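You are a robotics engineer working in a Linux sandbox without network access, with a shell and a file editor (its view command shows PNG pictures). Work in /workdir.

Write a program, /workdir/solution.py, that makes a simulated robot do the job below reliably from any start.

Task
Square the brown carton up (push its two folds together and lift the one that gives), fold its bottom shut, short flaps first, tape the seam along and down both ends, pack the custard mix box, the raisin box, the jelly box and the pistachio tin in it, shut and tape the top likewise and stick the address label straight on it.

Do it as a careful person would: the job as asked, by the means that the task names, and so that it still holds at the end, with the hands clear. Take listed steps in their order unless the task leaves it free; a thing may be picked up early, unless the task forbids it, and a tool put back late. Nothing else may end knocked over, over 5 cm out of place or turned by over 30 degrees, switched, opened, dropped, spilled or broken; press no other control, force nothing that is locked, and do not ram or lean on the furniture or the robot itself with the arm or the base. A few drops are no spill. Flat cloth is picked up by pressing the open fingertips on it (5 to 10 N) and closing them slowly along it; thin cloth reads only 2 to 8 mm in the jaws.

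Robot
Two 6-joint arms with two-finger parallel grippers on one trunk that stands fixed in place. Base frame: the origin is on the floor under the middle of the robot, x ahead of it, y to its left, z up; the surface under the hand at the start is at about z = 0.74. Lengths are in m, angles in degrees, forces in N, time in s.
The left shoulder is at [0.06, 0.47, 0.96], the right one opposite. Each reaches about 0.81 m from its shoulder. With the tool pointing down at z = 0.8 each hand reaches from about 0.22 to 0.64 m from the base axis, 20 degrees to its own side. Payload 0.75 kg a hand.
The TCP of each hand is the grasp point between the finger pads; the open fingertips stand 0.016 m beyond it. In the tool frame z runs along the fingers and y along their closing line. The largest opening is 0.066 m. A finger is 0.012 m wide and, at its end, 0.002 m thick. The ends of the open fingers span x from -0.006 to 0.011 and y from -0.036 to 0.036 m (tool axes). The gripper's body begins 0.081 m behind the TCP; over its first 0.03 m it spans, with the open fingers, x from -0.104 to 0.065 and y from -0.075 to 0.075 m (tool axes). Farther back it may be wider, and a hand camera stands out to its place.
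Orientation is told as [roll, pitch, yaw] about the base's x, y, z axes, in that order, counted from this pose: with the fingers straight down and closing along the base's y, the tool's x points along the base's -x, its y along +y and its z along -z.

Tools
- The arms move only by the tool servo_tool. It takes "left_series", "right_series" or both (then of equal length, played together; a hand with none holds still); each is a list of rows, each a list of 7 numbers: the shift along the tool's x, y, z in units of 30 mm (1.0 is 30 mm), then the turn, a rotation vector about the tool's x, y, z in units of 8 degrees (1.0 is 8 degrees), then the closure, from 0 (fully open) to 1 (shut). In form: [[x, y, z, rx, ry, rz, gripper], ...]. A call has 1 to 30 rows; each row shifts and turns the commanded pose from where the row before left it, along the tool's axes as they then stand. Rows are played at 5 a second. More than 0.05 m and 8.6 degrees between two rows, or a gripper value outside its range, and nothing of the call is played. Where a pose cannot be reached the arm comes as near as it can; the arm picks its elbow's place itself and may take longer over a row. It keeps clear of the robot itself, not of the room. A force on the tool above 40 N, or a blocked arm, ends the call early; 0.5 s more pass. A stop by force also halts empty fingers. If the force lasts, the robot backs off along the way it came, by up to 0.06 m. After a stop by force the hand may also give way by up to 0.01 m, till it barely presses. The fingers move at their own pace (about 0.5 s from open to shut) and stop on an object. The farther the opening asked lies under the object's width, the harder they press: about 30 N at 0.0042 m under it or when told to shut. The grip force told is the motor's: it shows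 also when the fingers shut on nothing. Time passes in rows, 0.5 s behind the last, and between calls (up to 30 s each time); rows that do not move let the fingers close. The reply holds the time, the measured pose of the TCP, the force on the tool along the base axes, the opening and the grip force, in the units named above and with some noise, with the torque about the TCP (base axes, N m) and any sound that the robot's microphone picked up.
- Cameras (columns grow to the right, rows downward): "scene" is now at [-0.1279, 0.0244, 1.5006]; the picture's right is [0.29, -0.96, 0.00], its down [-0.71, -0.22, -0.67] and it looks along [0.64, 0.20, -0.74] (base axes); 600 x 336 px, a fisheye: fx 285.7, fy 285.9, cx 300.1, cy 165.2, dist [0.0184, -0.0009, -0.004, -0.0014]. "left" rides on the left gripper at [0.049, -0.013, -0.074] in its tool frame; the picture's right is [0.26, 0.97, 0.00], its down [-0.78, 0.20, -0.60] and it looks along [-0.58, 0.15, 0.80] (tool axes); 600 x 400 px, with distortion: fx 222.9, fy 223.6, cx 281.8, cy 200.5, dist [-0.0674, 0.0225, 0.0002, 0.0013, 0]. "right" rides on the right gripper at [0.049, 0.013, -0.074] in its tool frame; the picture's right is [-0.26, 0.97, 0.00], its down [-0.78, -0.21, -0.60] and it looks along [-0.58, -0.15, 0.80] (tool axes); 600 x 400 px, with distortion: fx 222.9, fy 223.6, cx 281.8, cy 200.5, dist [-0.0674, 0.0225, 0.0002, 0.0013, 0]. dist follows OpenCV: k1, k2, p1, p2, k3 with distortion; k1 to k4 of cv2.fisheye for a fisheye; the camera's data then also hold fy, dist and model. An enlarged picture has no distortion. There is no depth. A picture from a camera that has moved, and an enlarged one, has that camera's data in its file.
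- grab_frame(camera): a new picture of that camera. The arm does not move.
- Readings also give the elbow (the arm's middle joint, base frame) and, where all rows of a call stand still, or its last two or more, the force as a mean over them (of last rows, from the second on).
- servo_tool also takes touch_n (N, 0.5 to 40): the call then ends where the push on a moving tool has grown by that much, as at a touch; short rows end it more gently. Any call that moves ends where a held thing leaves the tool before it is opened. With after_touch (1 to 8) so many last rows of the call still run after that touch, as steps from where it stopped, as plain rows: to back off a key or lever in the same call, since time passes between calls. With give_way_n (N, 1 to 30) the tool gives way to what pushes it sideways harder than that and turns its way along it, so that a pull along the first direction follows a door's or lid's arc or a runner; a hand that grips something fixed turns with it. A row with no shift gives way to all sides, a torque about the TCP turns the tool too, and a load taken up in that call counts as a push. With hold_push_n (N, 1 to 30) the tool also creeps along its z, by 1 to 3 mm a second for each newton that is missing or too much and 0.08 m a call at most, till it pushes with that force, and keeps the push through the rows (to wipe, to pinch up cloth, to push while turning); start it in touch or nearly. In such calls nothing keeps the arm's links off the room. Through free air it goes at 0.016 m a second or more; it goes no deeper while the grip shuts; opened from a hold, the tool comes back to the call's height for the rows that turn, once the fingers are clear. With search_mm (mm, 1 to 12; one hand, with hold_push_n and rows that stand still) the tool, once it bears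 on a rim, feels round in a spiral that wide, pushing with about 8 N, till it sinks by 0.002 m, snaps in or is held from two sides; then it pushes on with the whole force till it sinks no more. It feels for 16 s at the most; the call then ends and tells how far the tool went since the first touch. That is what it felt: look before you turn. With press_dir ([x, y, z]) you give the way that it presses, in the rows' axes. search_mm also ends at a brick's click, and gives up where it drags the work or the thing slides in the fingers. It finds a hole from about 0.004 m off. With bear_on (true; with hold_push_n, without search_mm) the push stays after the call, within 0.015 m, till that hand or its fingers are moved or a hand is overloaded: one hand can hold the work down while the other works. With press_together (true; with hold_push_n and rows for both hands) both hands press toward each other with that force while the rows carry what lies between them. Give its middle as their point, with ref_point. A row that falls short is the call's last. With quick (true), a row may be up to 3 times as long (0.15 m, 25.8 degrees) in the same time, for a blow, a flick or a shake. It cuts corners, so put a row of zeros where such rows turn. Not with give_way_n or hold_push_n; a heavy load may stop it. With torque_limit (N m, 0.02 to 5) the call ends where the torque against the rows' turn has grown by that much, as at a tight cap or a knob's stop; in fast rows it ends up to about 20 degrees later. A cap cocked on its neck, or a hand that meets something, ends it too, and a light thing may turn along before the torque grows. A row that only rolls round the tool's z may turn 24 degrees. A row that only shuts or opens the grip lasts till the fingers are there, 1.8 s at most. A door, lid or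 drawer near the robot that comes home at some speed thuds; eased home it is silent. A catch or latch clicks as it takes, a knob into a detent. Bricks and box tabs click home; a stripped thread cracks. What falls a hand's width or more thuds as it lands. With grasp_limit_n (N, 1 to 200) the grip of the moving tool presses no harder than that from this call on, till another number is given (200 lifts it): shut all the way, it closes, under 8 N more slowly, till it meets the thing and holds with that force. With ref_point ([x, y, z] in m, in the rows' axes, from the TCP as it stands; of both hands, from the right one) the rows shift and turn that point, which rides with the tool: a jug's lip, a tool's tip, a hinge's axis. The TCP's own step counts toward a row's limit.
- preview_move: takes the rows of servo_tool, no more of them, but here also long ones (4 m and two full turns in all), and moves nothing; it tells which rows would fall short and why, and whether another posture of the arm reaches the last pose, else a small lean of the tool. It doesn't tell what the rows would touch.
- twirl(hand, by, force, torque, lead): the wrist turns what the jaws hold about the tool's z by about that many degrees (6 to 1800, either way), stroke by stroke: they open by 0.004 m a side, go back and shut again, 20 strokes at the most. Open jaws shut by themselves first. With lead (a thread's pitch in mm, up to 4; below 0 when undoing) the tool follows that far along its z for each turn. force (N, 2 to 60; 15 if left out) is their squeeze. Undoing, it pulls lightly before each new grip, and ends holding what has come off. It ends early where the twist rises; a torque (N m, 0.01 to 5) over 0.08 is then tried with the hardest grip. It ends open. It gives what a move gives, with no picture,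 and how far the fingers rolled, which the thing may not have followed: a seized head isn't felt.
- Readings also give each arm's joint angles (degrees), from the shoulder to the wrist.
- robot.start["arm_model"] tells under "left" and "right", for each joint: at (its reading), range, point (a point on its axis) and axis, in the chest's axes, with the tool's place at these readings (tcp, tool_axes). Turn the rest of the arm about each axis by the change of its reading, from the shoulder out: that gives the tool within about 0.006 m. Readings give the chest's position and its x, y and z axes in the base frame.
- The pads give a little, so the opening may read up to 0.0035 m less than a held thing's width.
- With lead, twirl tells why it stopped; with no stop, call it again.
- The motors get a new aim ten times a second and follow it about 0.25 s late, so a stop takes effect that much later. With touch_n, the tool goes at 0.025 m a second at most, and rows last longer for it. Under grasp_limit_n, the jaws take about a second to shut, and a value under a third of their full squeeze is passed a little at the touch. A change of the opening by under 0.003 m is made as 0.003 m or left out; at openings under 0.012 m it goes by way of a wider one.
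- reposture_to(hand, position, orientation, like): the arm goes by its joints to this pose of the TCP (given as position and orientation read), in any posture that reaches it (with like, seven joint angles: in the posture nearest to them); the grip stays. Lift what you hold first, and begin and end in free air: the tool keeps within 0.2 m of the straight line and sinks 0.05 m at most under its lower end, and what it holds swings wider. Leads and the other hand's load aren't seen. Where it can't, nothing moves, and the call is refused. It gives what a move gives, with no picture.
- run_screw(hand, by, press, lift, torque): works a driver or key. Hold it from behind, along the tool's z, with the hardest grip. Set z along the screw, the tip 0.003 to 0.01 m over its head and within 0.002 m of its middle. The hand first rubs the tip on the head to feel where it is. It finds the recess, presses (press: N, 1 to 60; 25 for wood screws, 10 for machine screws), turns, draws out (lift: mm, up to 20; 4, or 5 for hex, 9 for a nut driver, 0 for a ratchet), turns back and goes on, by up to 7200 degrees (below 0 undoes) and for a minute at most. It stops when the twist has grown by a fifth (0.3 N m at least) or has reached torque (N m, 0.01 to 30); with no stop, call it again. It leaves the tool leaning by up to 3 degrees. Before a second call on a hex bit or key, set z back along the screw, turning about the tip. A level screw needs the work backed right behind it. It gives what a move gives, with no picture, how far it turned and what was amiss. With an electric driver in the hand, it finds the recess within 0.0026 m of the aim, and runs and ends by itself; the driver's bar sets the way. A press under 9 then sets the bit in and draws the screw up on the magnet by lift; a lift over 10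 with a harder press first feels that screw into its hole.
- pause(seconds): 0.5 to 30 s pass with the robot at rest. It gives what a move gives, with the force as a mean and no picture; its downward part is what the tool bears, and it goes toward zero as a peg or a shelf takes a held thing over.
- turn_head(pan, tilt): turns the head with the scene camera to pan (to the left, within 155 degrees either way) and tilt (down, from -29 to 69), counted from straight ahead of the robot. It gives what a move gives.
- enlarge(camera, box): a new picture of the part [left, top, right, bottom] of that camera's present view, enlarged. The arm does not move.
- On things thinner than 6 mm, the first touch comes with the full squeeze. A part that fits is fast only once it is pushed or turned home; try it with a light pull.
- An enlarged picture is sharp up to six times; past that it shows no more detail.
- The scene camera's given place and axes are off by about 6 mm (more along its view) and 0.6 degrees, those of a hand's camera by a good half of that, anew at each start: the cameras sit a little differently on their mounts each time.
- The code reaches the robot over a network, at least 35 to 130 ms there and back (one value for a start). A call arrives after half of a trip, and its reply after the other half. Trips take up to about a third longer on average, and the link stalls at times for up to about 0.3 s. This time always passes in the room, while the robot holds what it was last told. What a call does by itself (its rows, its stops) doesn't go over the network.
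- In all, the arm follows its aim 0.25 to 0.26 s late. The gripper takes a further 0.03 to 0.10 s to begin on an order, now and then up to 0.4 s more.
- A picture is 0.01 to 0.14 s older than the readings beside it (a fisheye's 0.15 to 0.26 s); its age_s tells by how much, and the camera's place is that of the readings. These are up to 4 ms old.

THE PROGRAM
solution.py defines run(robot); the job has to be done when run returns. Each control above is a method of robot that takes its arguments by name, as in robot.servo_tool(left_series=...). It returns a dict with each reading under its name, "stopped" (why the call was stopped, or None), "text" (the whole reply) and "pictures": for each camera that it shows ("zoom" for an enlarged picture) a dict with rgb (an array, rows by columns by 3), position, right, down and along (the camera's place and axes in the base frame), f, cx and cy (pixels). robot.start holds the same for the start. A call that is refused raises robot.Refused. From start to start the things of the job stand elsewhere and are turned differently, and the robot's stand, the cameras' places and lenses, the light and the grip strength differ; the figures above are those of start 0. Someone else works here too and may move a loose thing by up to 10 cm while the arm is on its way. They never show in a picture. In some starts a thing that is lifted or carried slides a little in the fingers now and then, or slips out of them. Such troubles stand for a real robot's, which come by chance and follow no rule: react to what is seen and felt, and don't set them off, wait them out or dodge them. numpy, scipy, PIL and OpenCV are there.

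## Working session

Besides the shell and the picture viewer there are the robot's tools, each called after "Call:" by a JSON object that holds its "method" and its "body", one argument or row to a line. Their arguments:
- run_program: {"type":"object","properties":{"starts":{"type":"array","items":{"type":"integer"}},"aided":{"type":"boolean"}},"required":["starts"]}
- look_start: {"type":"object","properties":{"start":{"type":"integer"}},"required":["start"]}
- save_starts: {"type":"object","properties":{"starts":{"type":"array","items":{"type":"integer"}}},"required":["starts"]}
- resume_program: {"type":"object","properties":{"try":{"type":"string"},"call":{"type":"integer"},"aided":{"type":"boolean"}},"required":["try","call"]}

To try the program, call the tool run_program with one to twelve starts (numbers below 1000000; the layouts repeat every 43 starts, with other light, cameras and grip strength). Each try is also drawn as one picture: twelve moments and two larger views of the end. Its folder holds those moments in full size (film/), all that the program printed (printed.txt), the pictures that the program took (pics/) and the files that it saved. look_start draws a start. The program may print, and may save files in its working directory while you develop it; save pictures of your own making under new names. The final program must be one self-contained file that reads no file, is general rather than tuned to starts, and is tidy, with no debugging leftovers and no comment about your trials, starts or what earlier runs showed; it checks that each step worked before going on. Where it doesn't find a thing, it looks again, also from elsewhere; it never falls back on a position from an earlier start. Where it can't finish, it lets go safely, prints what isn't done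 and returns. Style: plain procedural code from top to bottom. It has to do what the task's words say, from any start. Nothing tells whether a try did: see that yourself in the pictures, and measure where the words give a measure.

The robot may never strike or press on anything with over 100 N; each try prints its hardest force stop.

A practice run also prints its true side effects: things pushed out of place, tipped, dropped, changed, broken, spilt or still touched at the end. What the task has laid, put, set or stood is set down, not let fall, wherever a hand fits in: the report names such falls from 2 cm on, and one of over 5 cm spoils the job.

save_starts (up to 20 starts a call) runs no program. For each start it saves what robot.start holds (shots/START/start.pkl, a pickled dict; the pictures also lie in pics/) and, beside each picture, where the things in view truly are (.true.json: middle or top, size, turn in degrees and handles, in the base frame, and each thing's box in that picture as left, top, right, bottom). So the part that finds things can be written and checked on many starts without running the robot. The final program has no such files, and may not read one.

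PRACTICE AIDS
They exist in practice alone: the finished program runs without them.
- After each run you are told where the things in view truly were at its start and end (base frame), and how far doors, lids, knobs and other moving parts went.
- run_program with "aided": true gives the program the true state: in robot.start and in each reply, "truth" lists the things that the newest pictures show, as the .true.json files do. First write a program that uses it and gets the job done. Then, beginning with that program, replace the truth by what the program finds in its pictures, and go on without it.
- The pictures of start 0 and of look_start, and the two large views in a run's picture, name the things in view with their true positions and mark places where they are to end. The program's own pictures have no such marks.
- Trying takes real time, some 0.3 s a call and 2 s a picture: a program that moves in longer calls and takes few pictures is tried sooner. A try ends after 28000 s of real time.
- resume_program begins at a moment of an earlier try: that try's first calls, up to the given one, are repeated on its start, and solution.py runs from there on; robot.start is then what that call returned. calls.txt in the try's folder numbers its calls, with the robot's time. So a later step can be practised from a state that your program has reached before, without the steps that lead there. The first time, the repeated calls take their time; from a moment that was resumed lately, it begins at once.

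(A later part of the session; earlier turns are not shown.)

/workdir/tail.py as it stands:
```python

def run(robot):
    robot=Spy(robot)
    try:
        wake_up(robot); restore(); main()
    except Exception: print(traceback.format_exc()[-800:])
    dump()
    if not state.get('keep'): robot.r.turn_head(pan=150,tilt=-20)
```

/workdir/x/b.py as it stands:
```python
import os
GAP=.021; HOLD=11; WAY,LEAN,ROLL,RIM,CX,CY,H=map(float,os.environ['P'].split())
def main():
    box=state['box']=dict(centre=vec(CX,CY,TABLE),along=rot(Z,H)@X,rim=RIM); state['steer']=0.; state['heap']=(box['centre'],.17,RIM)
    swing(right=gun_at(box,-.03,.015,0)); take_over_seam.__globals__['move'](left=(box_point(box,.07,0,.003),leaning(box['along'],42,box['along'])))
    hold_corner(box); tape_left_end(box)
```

Call:
{"method": "resume_program", "body": {
  "try": "107_start45",
  "call": 318,
  "aided": true
}}

```text
start 45: the program ran to its end; ended at 570 s after 3 calls; force stops 0; side effects: kit board was pushed out of place; picture: runs/108_start45/film.png
truly, at the start (base frame, m): custard mix box middle [0.329, -0.092, 0.771], turned -97.0 degrees; brown carton inside top [0.38, -0.312, 0.818], turned -97.0 degrees; raisin box middle [0.436, -0.116, 0.765], turned -97.0 degrees; jelly box middle [0.457, 0.002, 0.764], turned -13.0 degrees; pistachio tin middle [0.351, 0.031, 0.771], turned -100.0 degrees; address label middle [0.648, -0.159, 0.815], turned -89.0 degrees; brown carton back bottom flap middle [0.317, -0.455, 0.751], turned to 0.0 degrees (shut 90.0, open 0.0); brown carton back wall middle [0.408, -0.466, 0.751], turned to 178.0 degrees (shut 90.0, open 0.0); brown carton front bottom flap middle [0.336, -0.306, 0.742], turned to 0.0 degrees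 (shut 90.0, open 0.0); brown carton left bottom flap middle [0.344, -0.277, 0.748], turned to 0.0 degrees (shut 90.0, open 0.0); brown carton left wall middle [0.43, -0.288, 0.748], turned to 2.0 degrees (shut 90.0, open 0.0); brown carton back top flap middle [0.498, -0.478, 0.751], turned to 0.0 degrees (shut 90.0, open 0.0); brown carton front top flap middle [0.517, -0.329, 0.742], turned to 0.0 degrees (shut 90.0, open 0.0); brown carton left top flap middle [0.517, -0.299, 0.748], turned to 0.0 degrees (shut 90.0, open 0.0); goods board middle [0.397, -0.048, 0.745], turned -100.0 degrees
truly, at the end (base frame, m): brown carton middle [0.313, -0.251, 0.869], turned -58.0 degrees; brown carton inside top [0.378, -0.211, 0.916], turned -58.0 degrees; jelly box middle [0.488, 0.158, 0.764], turned -12.0 degrees; address label middle [0.648, -0.159, 0.815], turned -89.0 degrees; brown carton left bottom flap middle [0.342, -0.153, 0.918], turned to 89.7 degrees (shut 90.0, open 0.0); brown carton back bottom flap middle [0.411, -0.191, 0.922], turned to 89.9 degrees (shut 90.0, open 0.0); brown carton back wall middle [0.444, -0.171, 0.869], turned to 90.2 degrees (shut 90.0, open 0.0); brown carton left wall middle [0.322, -0.12, 0.869], turned to 89.8 degrees (shut 90.0, open 0.0); brown carton front bottom flap middle [0.345, -0.231, 0.922], turned to 89.9 degrees (shut 90.0, open 0.0); label feeder middle [0.674, -0.158, 0.777], turned -89.0 degrees
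truly, parts that move: brown carton back bottom flap turns from 90 (shut) to 0 (open) degrees: 0 at the start, 0 to 90.3 on the way, 89.9 at the end; brown carton back wall turns from 90 (shut) to 0 (open) degrees: 178 at the start, 90.2 to 178 on the way, 90.2 at the end; brown carton front bottom flap turns from 90 (shut) to 0 (open) degrees: 0 at the start, 0 to 90.3 on the way, 89.9 at the end; brown carton left bottom flap turns from 90 (shut) to 0 (open) degrees: 0 at the start, 0 to 90 on the way, 89.7 at the end; brown carton left wall turns from 90 (shut) to 0 (open) degrees: 2 at the start, 2 to 89.8 on the way, 89.8 at the end; brown carton back top flap turns from 90 (shut) to 0 (open) degrees: 0 at the start, 0 to 0 on the way, 0 at the end; brown carton front top flap turns from 90 (shut) to 0 (open) degrees: 0 at the start, -2 to 0.4 on the way, -0.2 at the end; brown carton left top flap turns from 90 (shut) to 0 (open) degrees: 0 at the start, 0 to 0 on the way, -0 at the end
```

```bash
cd /workdir && cat runs/108_*/log.txt | cut -c1-200
```

```text
[2] -0.034 0.024 L9 F0.0  -30,2,66 g0.0 n=1,44,-2,2,-1,1 s=0.0 st=-3,6,-15 true=-41,0,14 dR=-1,1,0 c=378,-211
Traceback (most recent call last):
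  File "solution.py", line 2250, in run
    wake_up(robot); restore(); main()
                               ~~~~^^
  File "solution.py", line 2235, in main
    tape_left_end(box)
    ~~~~~~~~~~~~~^^^^^
  File "solution.py", line 1569, in tape_left_end
    lay_along(box, -0.03, 0.005, 0.04, 0.075)
    ~~~~~~~~~^^^^^^^^^^^^^^^^^^^^^^^^^^^^^^^^
  File "solution.py", line 1499, in lay_along
    roll(box, u, 0.024, UPRIGHT_GUN)
    ~~~~^^^^^^^^^^^^^^^^^^^^^^^^^^^^
  File "solution.py", line 1489, in roll
    raise RuntimeError('the tape gun has slipped in the fingers')
RuntimeError: the tape gun has slipped in the fingers
```

```bash
cd /workdir && ./b.py k,d && python3 dry.py 2>&1 | tail -5; ./b.py k,a
```

```text
  File "<string>", line 2079, in attempt
  File "<string>", line 1990, in shut_and_tape
  File "<string>", line 1545, in tape_right_end
TypeError: <lambda>() takes 0 positional arguments but 3 were given
```

```bash
cd /workdir && cat x/d.py | head -40; cat dry.py | head -40
```

```text
def main():
    state['edge']=float(__import__('os').environ.get('EDGE',0.2))
    state['places']={'custard mix box':vec(0.2897,0.1955,92.7835),'pistachio tin':vec(0.2895,0.3208,0.),'jelly box':vec(0.4,0.3106,-2.937),'raisin box':vec(0.4003,0.1906,92.9732),'tape gun':vec(0.502,-0.411,-3),'carton':vec(.39,-.15,93)}
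    state['goods']={name: np.append(state['places'][name], BOARD) for name in GOODS}
    def g(h):
        import inspect; f=inspect.stack()[1]
        return {'pinch_card':.003,'take_gun':.022}.get(f.function) or GOODS[f.frame.f_locals.get('name','jelly box')][1][1]
    globals().update(gap_offset=lambda b:0,read_gap=g,square_up=lambda p:None,search=lambda *a:[(1,0)],match=lambda c,s,guess,*a:(np.array(guess,float),CALL[0]*0+1+len(guess)*0+NS()))
    park(*HANDS); stages(1)
N_=[0]
def NS(): N_[0]+=1e-6; return N_[0]
"""dry.py [truthRUN N]: run solution.py on an ideal robot from /tmp/from.pkl or start 19"""
import sys,os,pickle,builtins,traceback,json,glob,numpy as np
import b as B
if os.path.exists('/tmp/from.pkl'): d=pickle.load(open('/tmp/from.pkl','rb')); st,tr=d[2],dict(d[3]); sent={h:d[1][h]['sent'] for h in d[1]}
else:
    st=pickle.load(open('/workdir/shots/19/start.pkl','rb')); tr={t['name']:t for t in json.load(open('/workdir/shots/19/pics/000_scene.true.json'))['things']}; sent=None
if len(sys.argv)>2: tr.update([x for x in B.load(sys.argv[1]) if x[0]<=int(sys.argv[2])][-1][3])
src=open('/workdir/solution.py').read().replace("open('log.txt','w')","open('/tmp/dry.log','w')").replace("open('dat.pkl','wb')","open('/dev/null','wb')")
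L={'DRY':1}; exec(src,L); globals().update({k:L[k] for k in 'vec solve chain Rotation HANDS rot X Y Z DOWN TIP'.split()})
L['JOINT_LAG']*=0
BOX={'rail':((-.022,-.075,-.141),(.022,.075,-.097)),'mount':((-.106,-.025,-.166),(0,.025,-.097)),'cam':((0,-.012,-.116),(.066,.012,-.086)),'motor':((-.03,-.03,-.246),(.03,.03,-.141)),'fing':((-.02,-.04,-.097),(.02,.04,-.056))}
GR={n:np.stack(np.meshgrid(*[np.linspace(x,y,max(2,int((y-x)/.02)+1)) for x,y in zip(a,b)]),-1).reshape(-1,3) for n,(a,b) in BOX.items()}
A=np.radians(np.arange(0,360,20)); GUN=np.array([(x,y,z) for z in(-.029,0,.029) for x,y in [(-.105+.055*np.cos(a),.058+.055*np.sin(a)) for a in A]+[(.012*np.cos(a),.012*np.sin(a)) for a in A[::3]]+[(-x,.033+d) for x in np.arange(.16,.3,.02) for d in(-.012,.012)]+[(-x,-.012+x*.19) for x in np.arange(.02,.16,.02)]])
GR['tip']=np.array([(0,0,-z) for z in(0,.02,.04)])
def cloud(h,q):
    (p,R),_,pt=chain(h,q); P=[];N=[]
    for n,g in GR.items():
        g=g+(vec(0,-.013 if h=='left' else .013,0) if n=='cam' else 0); P.append(p+g@R.T); N+=[n]*len(g)
    for k in np.linspace(0,1,8):
        for o in np.vstack([np.eye(3),-np.eye(3)])*.03: P.append([pt[2]+(pt[3]-pt[2])*k+o]); N.append('arm')
    if h=='right' and L['arms'][h]['point'].any():
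        m,A=L['held_gun'](L['state']['gun']); g=m+(GUN+L['ROLLER'])@A.T; P.append(p+g@R.T); N+=['gun']*len(g)
    return np.vstack(P),N
class Mock:
    Refused=KeyError
    def __init__(s):
        s.r=dict(st); s.r['truth']=list(tr.values()); s.r['stopped']=None; s.r['text']=''; s.r['heard']='rip rip snap'; s.start=dict(s.r); s.n=0
        s.q={h:np.delete(st[h+'_joint angles'],2) for h in HANDS}
        s.P={h:(vec(*st[h+'_position']),Rotation.from_euler('xyz',st[h+'_orientation'],degrees=True).as_matrix()@DOWN) for h in HANDS}
        if sent: s.P={h:(p-R[:,2]*TIP,R) for h,(p,R) in sent.items()}
    def out(s):
        s.n+=1
        for h in HANDS:
            s.r[h+'_position']=list(s.P[h][0]); s.r[h+'_orientation']=list(Rotation.from_matrix(s.P[h][1]@DOWN).as_euler('xyz',degrees=True)); s.r[h+'_joint angles']=list(np.insert(s.q[h],2,0)); s.r[h+'_force']=[0,0,0]
            s.r[h+'_finger_gap']=L.get('GAP',.004) if L['arms'][h]['grip']>.9 else .066
        pic=dict(rgb=np.zeros((336,600,3),np.uint8),position=vec(-.13,0,1.5),right=-Y,down=vec(-.8,0,-.6),along=vec(.6,0,-.8),f=285,cx=300,cy=165)
        return {**s.r,'pictures':{k:pic for k in('scene','left','right','zoom')}}
    def servo_tool(s,left_series=None,right_series=None,**kw):
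        S={h:x for h,x in(('left',left_series),('right',right_series)) if x}; gap=(9,);low={h:(9,) for h in HANDS}; w={h:999 for h in HANDS}; jump=0; plat=''; near=(9,)
        for i in range(len(next(iter(S.values())))):
```

Call:
{"method": "run_program", "body": {
  "starts": [2,44,45,47,48,49,50,52,54,55,56,57],
  "aided": true
}}

```text
start 2: the program ran to its end; ended at 1220 s after 791 calls; force stops 0; side effects: kit board was pushed out of place; picture: runs/109_start2/film.png
truly, at the start (base frame, m): custard mix box middle [0.329, -0.092, 0.771], turned -97.0 degrees; brown carton inside top [0.38, -0.312, 0.818], turned -97.0 degrees; raisin box middle [0.436, -0.116, 0.765], turned -97.0 degrees; jelly box middle [0.457, 0.002, 0.764], turned -13.0 degrees; pistachio tin middle [0.351, 0.031, 0.771], turned -100.0 degrees; address label middle [0.648, -0.159, 0.815], turned -89.0 degrees; brown carton back bottom flap middle [0.317, -0.455, 0.751], turned to 0.0 degrees (shut 90.0, open 0.0); brown carton front bottom flap middle [0.336, -0.306, 0.742], turned to 0.0 degrees (shut 90.0, open 0.0); brown carton left bottom flap middle [0.344, -0.277, 0.748], turned to 0.0 degrees (shut 90.0, open 0.0); brown carton back wall middle [0.408, -0.466, 0.751], turned to 178.0 degrees (shut 90.0, open 0.0); brown carton left wall middle [0.43, -0.288, 0.748], turned to 2.0 degrees (shut 90.0, open 0.0); brown carton back top flap middle [0.498, -0.478, 0.751], turned to 0.0 degrees (shut 90.0, open 0.0); brown carton left top flap middle [0.517, -0.299, 0.748], turned to 0.0 degrees (shut 90.0, open 0.0); brown carton front top flap middle [0.517, -0.329, 0.742], turned to 0.0 degrees (shut 90.0, open 0.0)
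truly, at the end (base frame, m): brown carton middle [0.431, -0.188, 0.795], turned -61.0 degrees; custard mix box middle [0.388, -0.27, 0.768], turned -61.0 degrees; brown carton inside top [0.363, -0.225, 0.748], turned -61.0 degrees; raisin box middle [0.468, 0.042, 0.765], turned -97.0 degrees; jelly box middle [0.386, -0.267, 0.803], turned -61.0 degrees; pistachio tin middle [0.338, -0.183, 0.769], turned 27.0 degrees; address label middle [0.648, -0.159, 0.815], turned -89.0 degrees; red tape gun middle [0.519, -0.772, 0.769], turned 24.0 degrees; brown carton right top flap middle [0.415, -0.319, 0.882], turned to 0.3 degrees (shut 90.0, open 0.0); brown carton back top flap middle [0.281, -0.272, 0.882], turned to -27.5 degrees (shut 90.0, open 0.0); brown carton right wall middle [0.415, -0.319, 0.795], turned to 89.4 degrees (shut 90.0, open 0.0); brown carton back wall middle [0.297, -0.263, 0.795], turned to 90.6 degrees (shut 90.0, open 0.0)
truly, parts that move: brown carton back bottom flap turns from 90 (shut) to 0 (open) degrees: 0 at the start, -11 to 90.3 on the way, 90.1 at the end; brown carton front bottom flap turns from 90 (shut) to 0 (open) degrees: 0 at the start, -2.4 to 90.3 on the way, 90.1 at the end; brown carton left bottom flap turns from 90 (shut) to 0 (open) degrees: 0 at the start, 0 to 105.3 on the way, 89.8 at the end; brown carton back wall turns from 90 (shut) to 0 (open) degrees: 178 at the start, 45 to 178 on the way, 90.6 at the end; brown carton left wall turns from 90 (shut) to 0 (open) degrees: 2 at the start, 2 to 135 on the way, 89.4 at the end; brown carton back top flap turns from 90 (shut) to 0 (open) degrees: 0 at the start, -50.4 to 10.2 on the way, -27.5 at the end; brown carton left top flap turns from 90 (shut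) to 0 (open) degrees: 0 at the start, -6.1 to 0.4 on the way, 0.4 at the end; brown carton front top flap turns from 90 (shut) to 0 (open) degrees: 0 at the start, -40.8 to 1 on the way, -21.4 at the end

start 44: the program ran to its end; ended at 1338 s after 771 calls; force stops 0; side effects: kit gun is still touched; picture: runs/109_start44/film.png
truly, at the start (base frame, m): brown carton middle [0.396, -0.119, 0.742], turned -88.0 degrees; custard mix box middle [0.338, 0.145, 0.771], turned -87.0 degrees; brown carton inside top [0.349, -0.121, 0.818], turned -88.0 degrees; raisin box middle [0.448, 0.14, 0.765], turned -87.0 degrees; jelly box middle [0.448, 0.26, 0.764], turned -3.0 degrees; pistachio tin middle [0.338, 0.27, 0.771], turned -90.0 degrees; address label middle [0.591, 0.16, 0.815], turned -122.0 degrees; goods board middle [0.398, 0.2, 0.745], turned -90.0 degrees; brown carton left bottom flap middle [0.308, -0.093, 0.748], turned to 0.0 degrees (shut 90.0, open 0.0); brown carton front bottom flap middle [0.305, -0.123, 0.742], turned to 0.0 degrees (shut 90.0, open 0.0); brown carton left wall middle [0.395, -0.089, 0.748], turned to 2.0 degrees (shut 90.0, open 0.0); brown carton back bottom flap middle [0.311, -0.273, 0.751], turned to 0.0 degrees (shut 90.0, open 0.0); brown carton left top flap middle [0.482, -0.086, 0.748], turned to 0.0 degrees (shut 90.0, open 0.0); label feeder middle [0.613, 0.146, 0.777], turned -122.0 degrees; brown carton front top flap middle [0.487, -0.116, 0.742], turned to 0.0 degrees (shut 90.0, open 0.0); brown carton back wall middle [0.402, -0.269, 0.751], turned to 178.0 degrees (shut 90.0, open 0.0)
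truly, at the end (base frame, m): brown carton middle [0.434, -0.193, 0.795], turned -61.0 degrees; raisin box middle [0.346, -0.192, 0.805], turned 119.0 degrees; address label middle [0.591, 0.16, 0.815], turned -122.0 degrees; red tape gun middle [0.224, -0.448, 0.762], turned -85.0 degrees; brown carton right top flap middle [0.4, -0.29, 0.846], turned to 87.1 degrees (shut 90.0, open 0.0); brown carton right wall middle [0.418, -0.324, 0.795], turned to 89.9 degrees (shut 90.0, open 0.0); goods board middle [0.398, 0.2, 0.745], turned -90.0 degrees; brown carton back top flap middle [0.326, -0.253, 0.872], turned to 51.9 degrees (shut 90.0, open 0.0); brown carton back wall middle [0.299, -0.268, 0.795], turned to 90.1 degrees (shut 90.0, open 0.0)
truly, parts that move: brown carton left bottom flap turns from 90 (shut) to 0 (open) degrees: 0 at the start, 0 to 105.6 on the way, 89.7 at the end; brown carton front bottom flap turns from 90 (shut) to 0 (open) degrees: 0 at the start, -3.7 to 90.3 on the way, 90 at the end; brown carton left wall turns from 90 (shut) to 0 (open) degrees: 2 at the start, 2 to 134.5 on the way, 89.9 at the end; brown carton back bottom flap turns from 90 (shut) to 0 (open) degrees: 0 at the start, -12 to 90.3 on the way, 90 at the end; brown carton left top flap turns from 90 (shut) to 0 (open) degrees: 0 at the start, -5.1 to 104 on the way, 90 at the end; brown carton front top flap turns from 90 (shut) to 0 (open) degrees: 0 at the start, -39.2 to 90.3 on the way, 52 at the end; brown carton back wall turns from 90 (shut) to 0 (open) degrees: 178 at the start, 45.5 to 178 on the way, 90.1 at the end; brown carton right bottom flap turns from 90 (shut) to 0 (open) degrees: -0 at the start, -0 to 96.8 on the way, 89.7 at the end

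start 45: the program ran to its end; ended at 981 s after 608 calls; force stops 0; side effects: kit board was pushed out of place; picture: runs/109_start45/film.png
truly, at the start (base frame, m): custard mix box middle [0.329, -0.092, 0.771], turned -97.0 degrees; brown carton inside top [0.38, -0.312, 0.818], turned -97.0 degrees; raisin box middle [0.436, -0.116, 0.765], turned -97.0 degrees; jelly box middle [0.457, 0.002, 0.764], turned -13.0 degrees; pistachio tin middle [0.351, 0.031, 0.771], turned -100.0 degrees; address label middle [0.648, -0.159, 0.815], turned -89.0 degrees; brown carton back bottom flap middle [0.317, -0.455, 0.751], turned to 0.0 degrees (shut 90.0, open 0.0); brown carton back wall middle [0.408, -0.466, 0.751], turned to 178.0 degrees (shut 90.0, open 0.0); brown carton front bottom flap middle [0.336, -0.306, 0.742], turned to 0.0 degrees (shut 90.0, open 0.0); brown carton left bottom flap middle [0.344, -0.277, 0.748], turned to 0.0 degrees (shut 90.0, open 0.0); brown carton left wall middle [0.43, -0.288, 0.748], turned to 2.0 degrees (shut 90.0, open 0.0); brown carton back top flap middle [0.498, -0.478, 0.751], turned to 0.0 degrees (shut 90.0, open 0.0); brown carton front top flap middle [0.517, -0.329, 0.742], turned to 0.0 degrees (shut 90.0, open 0.0); brown carton left top flap middle [0.517, -0.299, 0.748], turned to 0.0 degrees (shut 90.0, open 0.0); goods board middle [0.397, -0.048, 0.745], turned -100.0 degrees
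truly, at the end (base frame, m): brown carton middle [0.448, -0.177, 0.795], turned -54.0 degrees; custard mix box middle [0.417, -0.266, 0.768], turned -55.0 degrees; raisin box middle [0.462, 0.033, 0.765], turned -96.0 degrees; jelly box middle [0.415, -0.263, 0.803], turned -55.0 degrees; pistachio tin middle [0.358, -0.183, 0.769], turned 27.0 degrees; address label middle [0.648, -0.159, 0.815], turned -89.0 degrees; red tape gun middle [0.519, -0.768, 0.769], turned 25.0 degrees; brown carton right top flap middle [0.448, -0.309, 0.882], turned to -1.4 degrees (shut 90.0, open 0.0); brown carton back top flap middle [0.309, -0.277, 0.882], turned to -27.8 degrees (shut 90.0, open 0.0); brown carton right wall middle [0.448, -0.309, 0.795], turned to 89.9 degrees (shut 90.0, open 0.0); brown carton back wall middle [0.323, -0.267, 0.795], turned to 90.1 degrees (shut 90.0, open 0.0)
truly, parts that move: brown carton back bottom flap turns from 90 (shut) to 0 (open) degrees: 0 at the start, -11.7 to 90.3 on the way, 90 at the end; brown carton back wall turns from 90 (shut) to 0 (open) degrees: 178 at the start, 45 to 178 on the way, 90.1 at the end; brown carton front bottom flap turns from 90 (shut) to 0 (open) degrees: 0 at the start, -2.4 to 90.3 on the way, 90 at the end; brown carton left bottom flap turns from 90 (shut) to 0 (open) degrees: 0 at the start, 0 to 105.8 on the way, 89.7 at the end; brown carton left wall turns from 90 (shut) to 0 (open) degrees: 2 at the start, 2 to 135 on the way, 89.9 at the end; brown carton back top flap turns from 90 (shut) to 0 (open) degrees: 0 at the start, -51 to 11.3 on the way, -27.8 at the end; brown carton front top flap turns from 90 (shut) to 0 (open) degrees: 0 at the start, -28.8 to 2.3 on the way, -13.9 at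 the end; brown carton left top flap turns from 90 (shut) to 0 (open) degrees: 0 at the start, -11.6 to 0.5 on the way, -1.5 at the end

start 47: the program ran to its end; ended at 1268 s after 717 calls; force stops 0; side effects: none; picture: runs/109_start47/film.png
truly, at the start (base frame, m): brown carton middle [0.403, -0.134, 0.742], turned -84.0 degrees; custard mix box middle [0.323, 0.081, 0.771], turned -92.0 degrees; brown carton inside top [0.356, -0.139, 0.818], turned -84.0 degrees; raisin box middle [0.432, 0.066, 0.765], turned -92.0 degrees; jelly box middle [0.443, 0.186, 0.764], turned -8.0 degrees; pistachio tin middle [0.334, 0.206, 0.771], turned -95.0 degrees; address label middle [0.628, 0.099, 0.815], turned -86.0 degrees; goods board middle [0.388, 0.131, 0.745], turned -95.0 degrees; brown carton left bottom flap middle [0.313, -0.113, 0.748], turned to 0.0 degrees (shut 90.0, open 0.0); brown carton front bottom flap middle [0.312, -0.144, 0.742], turned to 0.0 degrees (shut 90.0, open 0.0); brown carton left wall middle [0.4, -0.104, 0.748], turned to 2.0 degrees (shut 90.0, open 0.0); brown carton back bottom flap middle [0.328, -0.293, 0.751], turned to 0.0 degrees (shut 90.0, open 0.0); brown carton back wall middle [0.419, -0.283, 0.751], turned to 178.0 degrees (shut 90.0, open 0.0); brown carton left top flap middle [0.487, -0.095, 0.748], turned to 0.0 degrees (shut 90.0, open 0.0); brown carton front top flap middle [0.494, -0.125, 0.742], turned to 0.0 degrees (shut 90.0, open 0.0); brown carton back top flap middle [0.51, -0.274, 0.751], turned to 0.0 degrees (shut 90.0, open 0.0)
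truly, at the end (base frame, m): brown carton middle [0.445, -0.178, 0.795], turned -63.0 degrees; raisin box middle [0.357, -0.174, 0.805], turned 118.0 degrees; jelly box middle [0.397, -0.252, 0.803], turned -62.0 degrees; address label middle [0.349, -0.228, 0.85], turned -153.0 degrees; red tape gun middle [0.508, -0.512, 0.769], turned 33.0 degrees; brown carton right wall middle [0.426, -0.308, 0.795], turned to 89.9 degrees (shut 90.0, open 0.0); brown carton right top flap middle [0.408, -0.274, 0.844], turned to 89.9 degrees (shut 90.0, open 0.0); brown carton back top flap middle [0.342, -0.231, 0.848], turned to 90.2 degrees (shut 90.0, open 0.0); brown carton back wall middle [0.309, -0.248, 0.795], turned to 90.1 degrees (shut 90.0, open 0.0); goods board middle [0.388, 0.131, 0.745], turned -95.0 degrees
truly, parts that move: brown carton left bottom flap turns from 90 (shut) to 0 (open) degrees: 0 at the start, 0 to 105.6 on the way, 89.7 at the end; brown carton front bottom flap turns from 90 (shut) to 0 (open) degrees: 0 at the start, -3.9 to 90.3 on the way, 90 at the end; brown carton left wall turns from 90 (shut) to 0 (open) degrees: 2 at the start, 2 to 134.8 on the way, 89.9 at the end; brown carton back bottom flap turns from 90 (shut) to 0 (open) degrees: 0 at the start, -10.5 to 90.3 on the way, 90 at the end; brown carton back wall turns from 90 (shut) to 0 (open) degrees: 178 at the start, 45.2 to 178 on the way, 90.1 at the end; brown carton left top flap turns from 90 (shut) to 0 (open) degrees: 0 at the start, -11 to 105.9 on the way, 89.9 at the end; brown carton front top flap turns from 90 (shut) to 0 (open) degrees: 0 at the start, -29.3 to 90.3 on the way, 90.2 at the end; brown carton back top flap turns from 90 (shut) to 0 (open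) degrees: 0 at the start, -52.2 to 90.3 on the way, 90.2 at the end

start 48: the program ran to its end; ended at 1519 s after 912 calls; force stops 0; side effects: none; picture: runs/109_start48/film.png
truly, at the start (base frame, m): brown carton middle [0.412, -0.14, 0.742], turned -74.0 degrees; custard mix box middle [0.325, 0.15, 0.771], turned -103.0 degrees; brown carton inside top [0.366, -0.152, 0.818], turned -74.0 degrees; raisin box middle [0.429, 0.115, 0.765], turned -103.0 degrees; jelly box middle [0.462, 0.231, 0.764], turned -19.0 degrees; pistachio tin middle [0.359, 0.27, 0.771], turned -106.0 degrees; address label middle [0.594, 0.128, 0.815], turned -79.0 degrees; brown carton left bottom flap middle [0.319, -0.134, 0.748], turned to 0.0 degrees (shut 90.0, open 0.0); brown carton left wall middle [0.403, -0.111, 0.748], turned to 2.0 degrees (shut 90.0, open 0.0); brown carton front bottom flap middle [0.324, -0.164, 0.742], turned to 0.0 degrees (shut 90.0, open 0.0); goods board middle [0.398, 0.187, 0.745], turned -106.0 degrees; brown carton left top flap middle [0.488, -0.087, 0.748], turned to 0.0 degrees (shut 90.0, open 0.0); brown carton front top flap middle [0.5, -0.115, 0.742], turned to 0.0 degrees (shut 90.0, open 0.0); brown carton back bottom flap middle [0.364, -0.309, 0.751], turned to 0.0 degrees (shut 90.0, open 0.0); brown carton back wall middle [0.452, -0.284, 0.751], turned to 178.0 degrees (shut 90.0, open 0.0); brown carton back top flap middle [0.54, -0.26, 0.751], turned to 0.0 degrees (shut 90.0, open 0.0)
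truly, at the end (base frame, m): brown carton middle [0.447, -0.161, 0.795], turned -53.0 degrees; raisin box middle [0.36, -0.169, 0.805], turned -54.0 degrees; address label middle [0.357, -0.226, 0.85], turned -142.0 degrees; red tape gun middle [0.482, -0.582, 0.769], turned -2.0 degrees; goods board middle [0.398, 0.187, 0.745], turned -106.0 degrees; brown carton right top flap middle [0.427, -0.26, 0.844], turned to 89.9 degrees (shut 90.0, open 0.0); brown carton right wall middle [0.45, -0.291, 0.795], turned to 91.3 degrees (shut 90.0, open 0.0); brown carton back top flap middle [0.353, -0.228, 0.848], turned to 90.2 degrees (shut 90.0, open 0.0); brown carton back wall middle [0.323, -0.251, 0.795], turned to 88.7 degrees (shut 90.0, open 0.0)
truly, parts that move: brown carton left bottom flap turns from 90 (shut) to 0 (open) degrees: 0 at the start, 0 to 105.8 on the way, 89.7 at the end; brown carton left wall turns from 90 (shut) to 0 (open) degrees: 2 at the start, 2 to 135 on the way, 91.3 at the end; brown carton front bottom flap turns from 90 (shut) to 0 (open) degrees: 0 at the start, -3.5 to 90.3 on the way, 90 at the end; brown carton left top flap turns from 90 (shut) to 0 (open) degrees: 0 at the start, -10.2 to 105.4 on the way, 89.9 at the end; brown carton front top flap turns from 90 (shut) to 0 (open) degrees: 0 at the start, -29.4 to 90.3 on the way, 90.2 at the end; brown carton back bottom flap turns from 90 (shut) to 0 (open) degrees: 0 at the start, -11 to 90.3 on the way, 90 at the end; brown carton back wall turns from 90 (shut) to 0 (open) degrees: 178 at the start, 45 to 178 on the way, 88.7 at the end; brown carton back top flap turns from 90 (shut) to 0 (open) degrees: 0 at the start, -52 to 90.3 on the way, 90.2 at the end

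start 49: the program ran to its end; ended at 1266 s after 716 calls; force stops 0; side effects: none; picture: runs/109_start49/film.png
truly, at the start (base frame, m): brown carton middle [0.381, -0.044, 0.742], turned -79.0 degrees; custard mix box middle [0.405, 0.32, 0.771], turned 113.0 degrees; brown carton inside top [0.335, -0.054, 0.818], turned -79.0 degrees; raisin box middle [0.3, 0.287, 0.765], turned 113.0 degrees; jelly box middle [0.341, 0.174, 0.764], turned -163.0 degrees; pistachio tin middle [0.448, 0.203, 0.771], turned 110.0 degrees; address label middle [0.615, 0.107, 0.815], turned -97.0 degrees; goods board middle [0.367, 0.248, 0.745], turned 110.0 degrees; brown carton left bottom flap middle [0.29, -0.032, 0.748], turned to 0.0 degrees (shut 90.0, open 0.0); brown carton front bottom flap middle [0.292, -0.062, 0.742], turned to 0.0 degrees (shut 90.0, open 0.0); brown carton left wall middle [0.375, -0.015, 0.748], turned to 2.0 degrees (shut 90.0, open 0.0); brown carton back bottom flap middle [0.321, -0.209, 0.751], turned to 0.0 degrees (shut 90.0, open 0.0); brown carton back wall middle [0.411, -0.191, 0.751], turned to 178.0 degrees (shut 90.0, open 0.0); brown carton left top flap middle [0.461, 0.002, 0.748], turned to 0.0 degrees (shut 90.0, open 0.0); brown carton front top flap middle [0.471, -0.026, 0.742], turned to 0.0 degrees (shut 90.0, open 0.0); brown carton back top flap middle [0.501, -0.173, 0.751], turned to 0.0 degrees (shut 90.0, open 0.0)
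truly, at the end (base frame, m): brown carton middle [0.437, -0.179, 0.795], turned -60.0 degrees; raisin box middle [0.35, -0.178, 0.805], turned -60.0 degrees; address label middle [0.342, -0.235, 0.85], turned -149.0 degrees; red tape gun middle [0.464, -0.526, 0.769], turned 2.0 degrees; goods board middle [0.367, 0.248, 0.745], turned 110.0 degrees; brown carton right top flap middle [0.405, -0.277, 0.844], turned to 89.9 degrees (shut 90.0, open 0.0); brown carton right wall middle [0.424, -0.31, 0.795], turned to 90.2 degrees (shut 90.0, open 0.0); brown carton back top flap middle [0.337, -0.237, 0.848], turned to 90.2 degrees (shut 90.0, open 0.0); brown carton back wall middle [0.304, -0.256, 0.795], turned to 89.8 degrees (shut 90.0, open 0.0)
truly, parts that move: brown carton left bottom flap turns from 90 (shut) to 0 (open) degrees: 0 at the start, 0 to 105.7 on the way, 89.7 at the end; brown carton front bottom flap turns from 90 (shut) to 0 (open) degrees: 0 at the start, -2.3 to 90.3 on the way, 90 at the end; brown carton left wall turns from 90 (shut) to 0 (open) degrees: 2 at the start, 2 to 135 on the way, 90.2 at the end; brown carton back bottom flap turns from 90 (shut) to 0 (open) degrees: 0 at the start, -11.7 to 90.3 on the way, 90 at the end; brown carton back wall turns from 90 (shut) to 0 (open) degrees: 178 at the start, 45 to 178 on the way, 89.8 at the end; brown carton left top flap turns from 90 (shut) to 0 (open) degrees: 0 at the start, -5.7 to 105.9 on the way, 89.9 at the end; brown carton front top flap turns from 90 (shut) to 0 (open) degrees: 0 at the start, -43 to 90.3 on the way, 90.2 at the end; brown carton back top flap turns from 90 (shut) to 0 (open) degrees: 0 at the start, -51.9 to 90.3 on the way, 90.2 at the end

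start 50: the program ran to its end; ended at 1258 s after 725 calls; force stops 0; side effects: none; picture: runs/109_start50/film.png
truly, at the start (base frame, m): brown carton middle [0.398, -0.175, 0.742], turned -98.0 degrees; custard mix box middle [0.35, 0.13, 0.771], turned -105.0 degrees; brown carton inside top [0.351, -0.169, 0.818], turned -98.0 degrees; raisin box middle [0.453, 0.09, 0.765], turned -105.0 degrees; jelly box middle [0.491, 0.204, 0.764], turned -21.0 degrees; pistachio tin middle [0.389, 0.248, 0.771], turned -108.0 degrees; address label middle [0.64, 0.063, 0.815], turned -98.0 degrees; goods board middle [0.424, 0.163, 0.745], turned -108.0 degrees; brown carton left wall middle [0.402, -0.145, 0.748], turned to 2.0 degrees (shut 90.0, open 0.0); brown carton left bottom flap middle [0.315, -0.133, 0.748], turned to 0.0 degrees (shut 90.0, open 0.0); brown carton front bottom flap middle [0.308, -0.163, 0.742], turned to 0.0 degrees (shut 90.0, open 0.0); brown carton back wall middle [0.378, -0.324, 0.751], turned to 178.0 degrees (shut 90.0, open 0.0); brown carton left top flap middle [0.489, -0.157, 0.748], turned to 0.0 degrees (shut 90.0, open 0.0); brown carton back bottom flap middle [0.287, -0.311, 0.751], turned to 0.0 degrees (shut 90.0, open 0.0); brown carton front top flap middle [0.488, -0.187, 0.742], turned to 0.0 degrees (shut 90.0, open 0.0); brown carton back top flap middle [0.468, -0.336, 0.751], turned to 0.0 degrees (shut 90.0, open 0.0)
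truly, at the end (base frame, m): brown carton middle [0.444, -0.188, 0.795], turned -61.0 degrees; raisin box middle [0.357, -0.187, 0.805], turned 119.0 degrees; address label middle [0.348, -0.239, 0.85], turned -150.0 degrees; red tape gun middle [0.453, -0.552, 0.769], turned 1.0 degrees; brown carton right wall middle [0.428, -0.318, 0.795], turned to 89.9 degrees (shut 90.0, open 0.0); brown carton right top flap middle [0.409, -0.285, 0.844], turned to 89.9 degrees (shut 90.0, open 0.0); brown carton back top flap middle [0.343, -0.243, 0.848], turned to 90.2 degrees (shut 90.0, open 0.0); brown carton back wall middle [0.309, -0.261, 0.795], turned to 90.1 degrees (shut 90.0, open 0.0); goods board middle [0.424, 0.163, 0.745], turned -108.0 degrees
truly, parts that move: brown carton left wall turns from 90 (shut) to 0 (open) degrees: 2 at the start, 2 to 134.6 on the way, 89.9 at the end; brown carton left bottom flap turns from 90 (shut) to 0 (open) degrees: 0 at the start, 0 to 105.3 on the way, 89.7 at the end; brown carton front bottom flap turns from 90 (shut) to 0 (open) degrees: 0 at the start, -3.6 to 90.3 on the way, 90 at the end; brown carton back wall turns from 90 (shut) to 0 (open) degrees: 178 at the start, 45.4 to 178 on the way, 90.1 at the end; brown carton left top flap turns from 90 (shut) to 0 (open) degrees: 0 at the start, -5.2 to 105.4 on the way, 89.9 at the end; brown carton back bottom flap turns from 90 (shut) to 0 (open) degrees: 0 at the start, -11.4 to 90.3 on the way, 90 at the end; brown carton front top flap turns from 90 (shut) to 0 (open) degrees: 0 at the start, -37.6 to 90.3 on the way, 90.2 at the end; brown carton back top flap turns from 90 (shut) to 0 (open) degrees: 0 at the start, -50.6 to 90.3 on the way, 90.2 at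 the end

start 52: the program ran to its end; ended at 1228 s after 712 calls; force stops 0; side effects: none; picture: runs/109_start52/film.png
truly, at the start (base frame, m): brown carton middle [0.402, -0.173, 0.742], turned -91.0 degrees; custard mix box middle [0.319, 0.089, 0.771], turned -91.0 degrees; brown carton inside top [0.355, -0.172, 0.818], turned -91.0 degrees; raisin box middle [0.428, 0.076, 0.765], turned -91.0 degrees; jelly box middle [0.438, 0.195, 0.764], turned -7.0 degrees; pistachio tin middle [0.329, 0.214, 0.771], turned -94.0 degrees; address label middle [0.623, 0.057, 0.815], turned -116.0 degrees; brown carton left wall middle [0.403, -0.143, 0.748], turned to 2.0 degrees (shut 90.0, open 0.0); brown carton left bottom flap middle [0.315, -0.141, 0.748], turned to 0.0 degrees (shut 90.0, open 0.0); brown carton front bottom flap middle [0.311, -0.171, 0.742], turned to 0.0 degrees (shut 90.0, open 0.0); goods board middle [0.383, 0.139, 0.745], turned -94.0 degrees; brown carton back wall middle [0.399, -0.323, 0.751], turned to 178.0 degrees (shut 90.0, open 0.0); brown carton left top flap middle [0.49, -0.145, 0.748], turned to 0.0 degrees (shut 90.0, open 0.0); brown carton back bottom flap middle [0.307, -0.321, 0.751], turned to 0.0 degrees (shut 90.0, open 0.0); brown carton front top flap middle [0.493, -0.175, 0.742], turned to 0.0 degrees (shut 90.0, open 0.0); brown carton back top flap middle [0.49, -0.325, 0.751], turned to 0.0 degrees (shut 90.0, open 0.0)
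truly, at the end (base frame, m): brown carton middle [0.439, -0.17, 0.795], turned -61.0 degrees; raisin box middle [0.35, -0.166, 0.805], turned 120.0 degrees; address label middle [0.345, -0.225, 0.85], turned -152.0 degrees; red tape gun middle [0.468, -0.579, 0.769], turned -4.0 degrees; brown carton right top flap middle [0.405, -0.267, 0.844], turned to 89.9 degrees (shut 90.0, open 0.0); brown carton right wall middle [0.424, -0.3, 0.795], turned to 90.3 degrees (shut 90.0, open 0.0); brown carton back top flap middle [0.338, -0.226, 0.848], turned to 90.2 degrees (shut 90.0, open 0.0); brown carton back wall middle [0.304, -0.244, 0.795], turned to 89.7 degrees (shut 90.0, open 0.0); goods board middle [0.383, 0.139, 0.745], turned -94.0 degrees
truly, parts that move: brown carton left wall turns from 90 (shut) to 0 (open) degrees: 2 at the start, 2 to 135 on the way, 90.3 at the end; brown carton left bottom flap turns from 90 (shut) to 0 (open) degrees: 0 at the start, 0 to 105.5 on the way, 89.7 at the end; brown carton front bottom flap turns from 90 (shut) to 0 (open) degrees: 0 at the start, -2.6 to 90.3 on the way, 90 at the end; brown carton back wall turns from 90 (shut) to 0 (open) degrees: 178 at the start, 45 to 178 on the way, 89.7 at the end; brown carton left top flap turns from 90 (shut) to 0 (open) degrees: 0 at the start, -12.2 to 105.5 on the way, 89.9 at the end; brown carton back bottom flap turns from 90 (shut) to 0 (open) degrees: 0 at the start, -10.8 to 90.3 on the way, 90 at the end; brown carton front top flap turns from 90 (shut) to 0 (open) degrees: 0 at the start, -28 to 90.3 on the way, 90.2 at the end; brown carton back top flap turns from 90 (shut) to 0 (open) degrees: 0 at the start, -50.8 to 90.3 on the way, 90.2 at the end

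start 54: the program ran to its end; ended at 1291 s after 757 calls; force stops 0; side effects: none; picture: runs/109_start54/film.png
truly, at the start (base frame, m): brown carton middle [0.452, -0.134, 0.742], turned -104.0 degrees; custard mix box middle [0.288, 0.095, 0.771], turned -87.0 degrees; brown carton inside top [0.406, -0.123, 0.818], turned -104.0 degrees; raisin box middle [0.398, 0.09, 0.765], turned -87.0 degrees; jelly box middle [0.398, 0.21, 0.764], turned -3.0 degrees; pistachio tin middle [0.288, 0.22, 0.771], turned -90.0 degrees; address label middle [0.571, 0.067, 0.815], turned -70.0 degrees; brown carton front bottom flap middle [0.363, -0.112, 0.742], turned to 0.0 degrees (shut 90.0, open 0.0); brown carton left bottom flap middle [0.374, -0.084, 0.748], turned to 0.0 degrees (shut 90.0, open 0.0); brown carton left wall middle [0.459, -0.105, 0.748], turned to 2.0 degrees (shut 90.0, open 0.0); brown carton back bottom flap middle [0.328, -0.258, 0.751], turned to 0.0 degrees (shut 90.0, open 0.0); brown carton back wall middle [0.416, -0.28, 0.751], turned to 178.0 degrees (shut 90.0, open 0.0); brown carton left top flap middle [0.544, -0.126, 0.748], turned to 0.0 degrees (shut 90.0, open 0.0); brown carton front top flap middle [0.541, -0.156, 0.742], turned to 0.0 degrees (shut 90.0, open 0.0); brown carton back top flap middle [0.505, -0.301, 0.751], turned to 0.0 degrees (shut 90.0, open 0.0); goods board middle [0.348, 0.15, 0.745], turned -90.0 degrees
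truly, at the end (base frame, m): brown carton middle [0.434, -0.185, 0.795], turned -61.0 degrees; raisin box middle [0.345, -0.182, 0.805], turned 120.0 degrees; jelly box middle [0.392, -0.262, 0.803], turned -60.0 degrees; address label middle [0.339, -0.236, 0.85], turned -151.0 degrees; red tape gun middle [0.477, -0.542, 0.769], turned 35.0 degrees; brown carton right top flap middle [0.401, -0.281, 0.844], turned to 89.9 degrees (shut 90.0, open 0.0); brown carton right wall middle [0.419, -0.315, 0.795], turned to 90.6 degrees (shut 90.0, open 0.0); brown carton back top flap middle [0.333, -0.24, 0.848], turned to 90.2 degrees (shut 90.0, open 0.0); brown carton back wall middle [0.299, -0.258, 0.795], turned to 89.4 degrees (shut 90.0, open 0.0); goods board middle [0.348, 0.15, 0.745], turned -90.0 degrees
truly, parts that move: brown carton front bottom flap turns from 90 (shut) to 0 (open) degrees: 0 at the start, -3.2 to 90.3 on the way, 90 at the end; brown carton left bottom flap turns from 90 (shut) to 0 (open) degrees: 0 at the start, 0 to 104.4 on the way, 89.7 at the end; brown carton left wall turns from 90 (shut) to 0 (open) degrees: 2 at the start, 2 to 135 on the way, 90.6 at the end; brown carton back bottom flap turns from 90 (shut) to 0 (open) degrees: 0 at the start, -9.5 to 90.3 on the way, 90 at the end; brown carton back wall turns from 90 (shut) to 0 (open) degrees: 178 at the start, 45 to 178 on the way, 89.4 at the end; brown carton left top flap turns from 90 (shut) to 0 (open) degrees: 0 at the start, -5.3 to 105.3 on the way, 89.9 at the end; brown carton front top flap turns from 90 (shut) to 0 (open) degrees: 0 at the start, -38.5 to 90.3 on the way, 90.2 at the end; brown carton back top flap turns from 90 (shut) to 0 (open) degrees: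 0 at the start, -48.8 to 90.3 on the way, 90.2 at the end

start 55: the program ran to its end; ended at 1310 s after 754 calls; force stops 0; side effects: none; picture: runs/109_start55/film.png
truly, at the start (base frame, m): brown carton middle [0.424, -0.077, 0.742], turned -96.0 degrees; custard mix box middle [0.291, 0.18, 0.771], turned -95.0 degrees; brown carton inside top [0.377, -0.073, 0.818], turned -96.0 degrees; raisin box middle [0.399, 0.161, 0.765], turned -95.0 degrees; jelly box middle [0.415, 0.28, 0.764], turned -11.0 degrees; pistachio tin middle [0.307, 0.304, 0.771], turned -98.0 degrees; address label middle [0.545, 0.141, 0.815], turned -83.0 degrees; brown carton left bottom flap middle [0.34, -0.039, 0.748], turned to 0.0 degrees (shut 90.0, open 0.0); brown carton front bottom flap middle [0.333, -0.068, 0.742], turned to 0.0 degrees (shut 90.0, open 0.0); goods board middle [0.358, 0.227, 0.745], turned -98.0 degrees; brown carton left wall middle [0.427, -0.047, 0.748], turned to 2.0 degrees (shut 90.0, open 0.0); brown carton back bottom flap middle [0.319, -0.217, 0.751], turned to 0.0 degrees (shut 90.0, open 0.0); brown carton back wall middle [0.409, -0.226, 0.751], turned to 178.0 degrees (shut 90.0, open 0.0); brown carton left top flap middle [0.514, -0.056, 0.748], turned to 0.0 degrees (shut 90.0, open 0.0); label feeder middle [0.571, 0.144, 0.777], turned -83.0 degrees; brown carton front top flap middle [0.515, -0.086, 0.742], turned to 0.0 degrees (shut 90.0, open 0.0)
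truly, at the end (base frame, m): brown carton middle [0.424, -0.175, 0.795], turned -55.0 degrees; raisin box middle [0.333, -0.182, 0.805], turned 125.0 degrees; address label middle [0.334, -0.236, 0.85], turned -145.0 degrees; red tape gun middle [0.455, -0.522, 0.769], turned 1.0 degrees; goods board middle [0.358, 0.227, 0.745], turned -98.0 degrees; brown carton right top flap middle [0.399, -0.276, 0.844], turned to 89.9 degrees (shut 90.0, open 0.0); brown carton right wall middle [0.421, -0.307, 0.795], turned to 89.5 degrees (shut 90.0, open 0.0); brown carton back top flap middle [0.329, -0.242, 0.848], turned to 90.2 degrees (shut 90.0, open 0.0); brown carton back wall middle [0.298, -0.263, 0.795], turned to 90.5 degrees (shut 90.0, open 0.0)
truly, parts that move: brown carton left bottom flap turns from 90 (shut) to 0 (open) degrees: 0 at the start, 0 to 105.5 on the way, 89.7 at the end; brown carton front bottom flap turns from 90 (shut) to 0 (open) degrees: 0 at the start, -5.2 to 90.3 on the way, 90 at the end; brown carton left wall turns from 90 (shut) to 0 (open) degrees: 2 at the start, 2 to 134.3 on the way, 89.5 at the end; brown carton back bottom flap turns from 90 (shut) to 0 (open) degrees: 0 at the start, -10.5 to 90.3 on the way, 90 at the end; brown carton back wall turns from 90 (shut) to 0 (open) degrees: 178 at the start, 45.7 to 178 on the way, 90.5 at the end; brown carton left top flap turns from 90 (shut) to 0 (open) degrees: 0 at the start, 0 to 105.7 on the way, 89.9 at the end; brown carton front top flap turns from 90 (shut) to 0 (open) degrees: 0 at the start, -50.5 to 90.3 on the way, 90.2 at the end; brown carton right bottom flap turns from 90 (shut) to 0 (open) degrees: -0 at the start, -0 to 94.7 on the way, 89.7 at the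 end

start 56: the program ran to its end; ended at 1203 s after 731 calls; force stops 0; side effects: none; picture: runs/109_start56/film.png
truly, at the start (base frame, m): brown carton middle [0.393, -0.032, 0.742], turned -76.0 degrees; custard mix box middle [0.311, 0.178, 0.771], turned -86.0 degrees; brown carton inside top [0.348, -0.043, 0.818], turned -76.0 degrees; raisin box middle [0.421, 0.174, 0.765], turned -86.0 degrees; jelly box middle [0.419, 0.294, 0.764], turned -2.0 degrees; pistachio tin middle [0.309, 0.303, 0.771], turned -89.0 degrees; address label middle [0.632, 0.216, 0.815], turned -97.0 degrees; brown carton left bottom flap middle [0.301, -0.023, 0.748], turned to 0.0 degrees (shut 90.0, open 0.0); brown carton front bottom flap middle [0.305, -0.053, 0.742], turned to 0.0 degrees (shut 90.0, open 0.0); brown carton left wall middle [0.386, -0.002, 0.748], turned to 2.0 degrees (shut 90.0, open 0.0); brown carton back bottom flap middle [0.34, -0.199, 0.751], turned to 0.0 degrees (shut 90.0, open 0.0); brown carton back wall middle [0.429, -0.177, 0.751], turned to 178.0 degrees (shut 90.0, open 0.0); goods board middle [0.37, 0.234, 0.745], turned -89.0 degrees; brown carton left top flap middle [0.471, 0.018, 0.748], turned to 0.0 degrees (shut 90.0, open 0.0); brown carton front top flap middle [0.482, -0.01, 0.742], turned to 0.0 degrees (shut 90.0, open 0.0); brown carton back top flap middle [0.518, -0.155, 0.751], turned to 0.0 degrees (shut 90.0, open 0.0)
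truly, at the end (base frame, m): brown carton middle [0.432, -0.188, 0.795], turned -63.0 degrees; raisin box middle [0.343, -0.186, 0.805], turned 117.0 degrees; address label middle [0.335, -0.237, 0.85], turned -153.0 degrees; goods board middle [0.37, 0.234, 0.745], turned -89.0 degrees; red tape gun middle [0.532, -0.48, 0.769], turned -17.0 degrees; brown carton right top flap middle [0.395, -0.286, 0.844], turned to 89.9 degrees (shut 90.0, open 0.0); brown carton right wall middle [0.413, -0.319, 0.795], turned to 89.1 degrees (shut 90.0, open 0.0); brown carton back top flap middle [0.331, -0.243, 0.848], turned to 90.2 degrees (shut 90.0, open 0.0); brown carton back wall middle [0.297, -0.26, 0.795], turned to 90.9 degrees (shut 90.0, open 0.0)
truly, parts that move: brown carton left bottom flap turns from 90 (shut) to 0 (open) degrees: 0 at the start, 0 to 105.7 on the way, 89.7 at the end; brown carton front bottom flap turns from 90 (shut) to 0 (open) degrees: 0 at the start, -3 to 90.3 on the way, 90 at the end; brown carton left wall turns from 90 (shut) to 0 (open) degrees: 2 at the start, 2 to 134.6 on the way, 89.1 at the end; brown carton back bottom flap turns from 90 (shut) to 0 (open) degrees: 0 at the start, -10.2 to 90.3 on the way, 90 at the end; brown carton back wall turns from 90 (shut) to 0 (open) degrees: 178 at the start, 45.4 to 178 on the way, 90.9 at the end; brown carton left top flap turns from 90 (shut) to 0 (open) degrees: 0 at the start, -5 to 105.8 on the way, 89.9 at the end; brown carton front top flap turns from 90 (shut) to 0 (open) degrees: 0 at the start, -41 to 90.3 on the way, 90.2 at the end; brown carton back top flap turns from 90 (shut) to 0 (open) degrees: 0 at the start, -51.7 to 90.3 on the way, 90.2 at the end

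start 57: the program ran to its end; ended at 1434 s after 863 calls; force stops 0; side effects: none; picture: runs/109_start57/film.png
truly, at the start (base frame, m): custard mix box middle [0.311, 0.326, 0.771], turned -169.0 degrees; brown carton inside top [0.351, -0.057, 0.818], turned 7.0 degrees; raisin box middle [0.321, 0.216, 0.765], turned -169.0 degrees; jelly box middle [0.44, 0.234, 0.764], turned -85.0 degrees; pistachio tin middle [0.435, 0.344, 0.771], turned -172.0 degrees; address label middle [0.619, 0.223, 0.815], turned -114.0 degrees; brown carton left bottom flap middle [0.326, -0.101, 0.748], turned to 0.0 degrees (shut 90.0, open 0.0); brown carton left wall middle [0.315, -0.014, 0.748], turned to 2.0 degrees (shut 90.0, open 0.0); brown carton front bottom flap middle [0.356, -0.101, 0.742], turned to 0.0 degrees (shut 90.0, open 0.0); brown carton left top flap middle [0.305, 0.073, 0.748], turned to 0.0 degrees (shut 90.0, open 0.0); brown carton front top flap middle [0.334, 0.08, 0.742], turned to 0.0 degrees (shut 90.0, open 0.0); brown carton back bottom flap middle [0.505, -0.083, 0.751], turned to 0.0 degrees (shut 90.0, open 0.0); brown carton back wall middle [0.494, 0.007, 0.751], turned to 178.0 degrees (shut 90.0, open 0.0); goods board middle [0.374, 0.274, 0.745], turned -172.0 degrees; brown carton back top flap middle [0.483, 0.098, 0.751], turned to 0.0 degrees (shut 90.0, open 0.0); label feeder middle [0.643, 0.213, 0.777], turned -114.0 degrees
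truly, at the end (base frame, m): brown carton middle [0.446, -0.178, 0.795], turned -57.0 degrees; raisin box middle [0.356, -0.18, 0.805], turned -56.0 degrees; address label middle [0.35, -0.237, 0.85], turned -146.0 degrees; red tape gun middle [0.414, -0.469, 0.769], turned 32.0 degrees; goods board middle [0.374, 0.274, 0.745], turned -172.0 degrees; brown carton right top flap middle [0.42, -0.276, 0.844], turned to 89.9 degrees (shut 90.0, open 0.0); brown carton right wall middle [0.44, -0.309, 0.795], turned to 91.1 degrees (shut 90.0, open 0.0); brown carton back top flap middle [0.348, -0.239, 0.848], turned to 90.2 degrees (shut 90.0, open 0.0); brown carton back wall middle [0.316, -0.26, 0.795], turned to 88.9 degrees (shut 90.0, open 0.0)
truly, parts that move: brown carton left bottom flap turns from 90 (shut) to 0 (open) degrees: 0 at the start, 0 to 105.3 on the way, 89.7 at the end; brown carton left wall turns from 90 (shut) to 0 (open) degrees: 2 at the start, 2 to 135 on the way, 91.1 at the end; brown carton front bottom flap turns from 90 (shut) to 0 (open) degrees: 0 at the start, -3 to 90.3 on the way, 90 at the end; brown carton left top flap turns from 90 (shut) to 0 (open) degrees: 0 at the start, 0 to 104.5 on the way, 90 at the end; brown carton front top flap turns from 90 (shut) to 0 (open) degrees: 0 at the start, -40.3 to 90.3 on the way, 90.2 at the end; brown carton back bottom flap turns from 90 (shut) to 0 (open) degrees: 0 at the start, -11.7 to 90.3 on the way, 90 at the end; brown carton back wall turns from 90 (shut) to 0 (open) degrees: 178 at the start, 45 to 178 on the way, 88.9 at the end; brown carton back top flap turns from 90 (shut) to 0 (open) degrees: 0 at the start, -49 to 90.3 on the way, 90.2 at the end
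```

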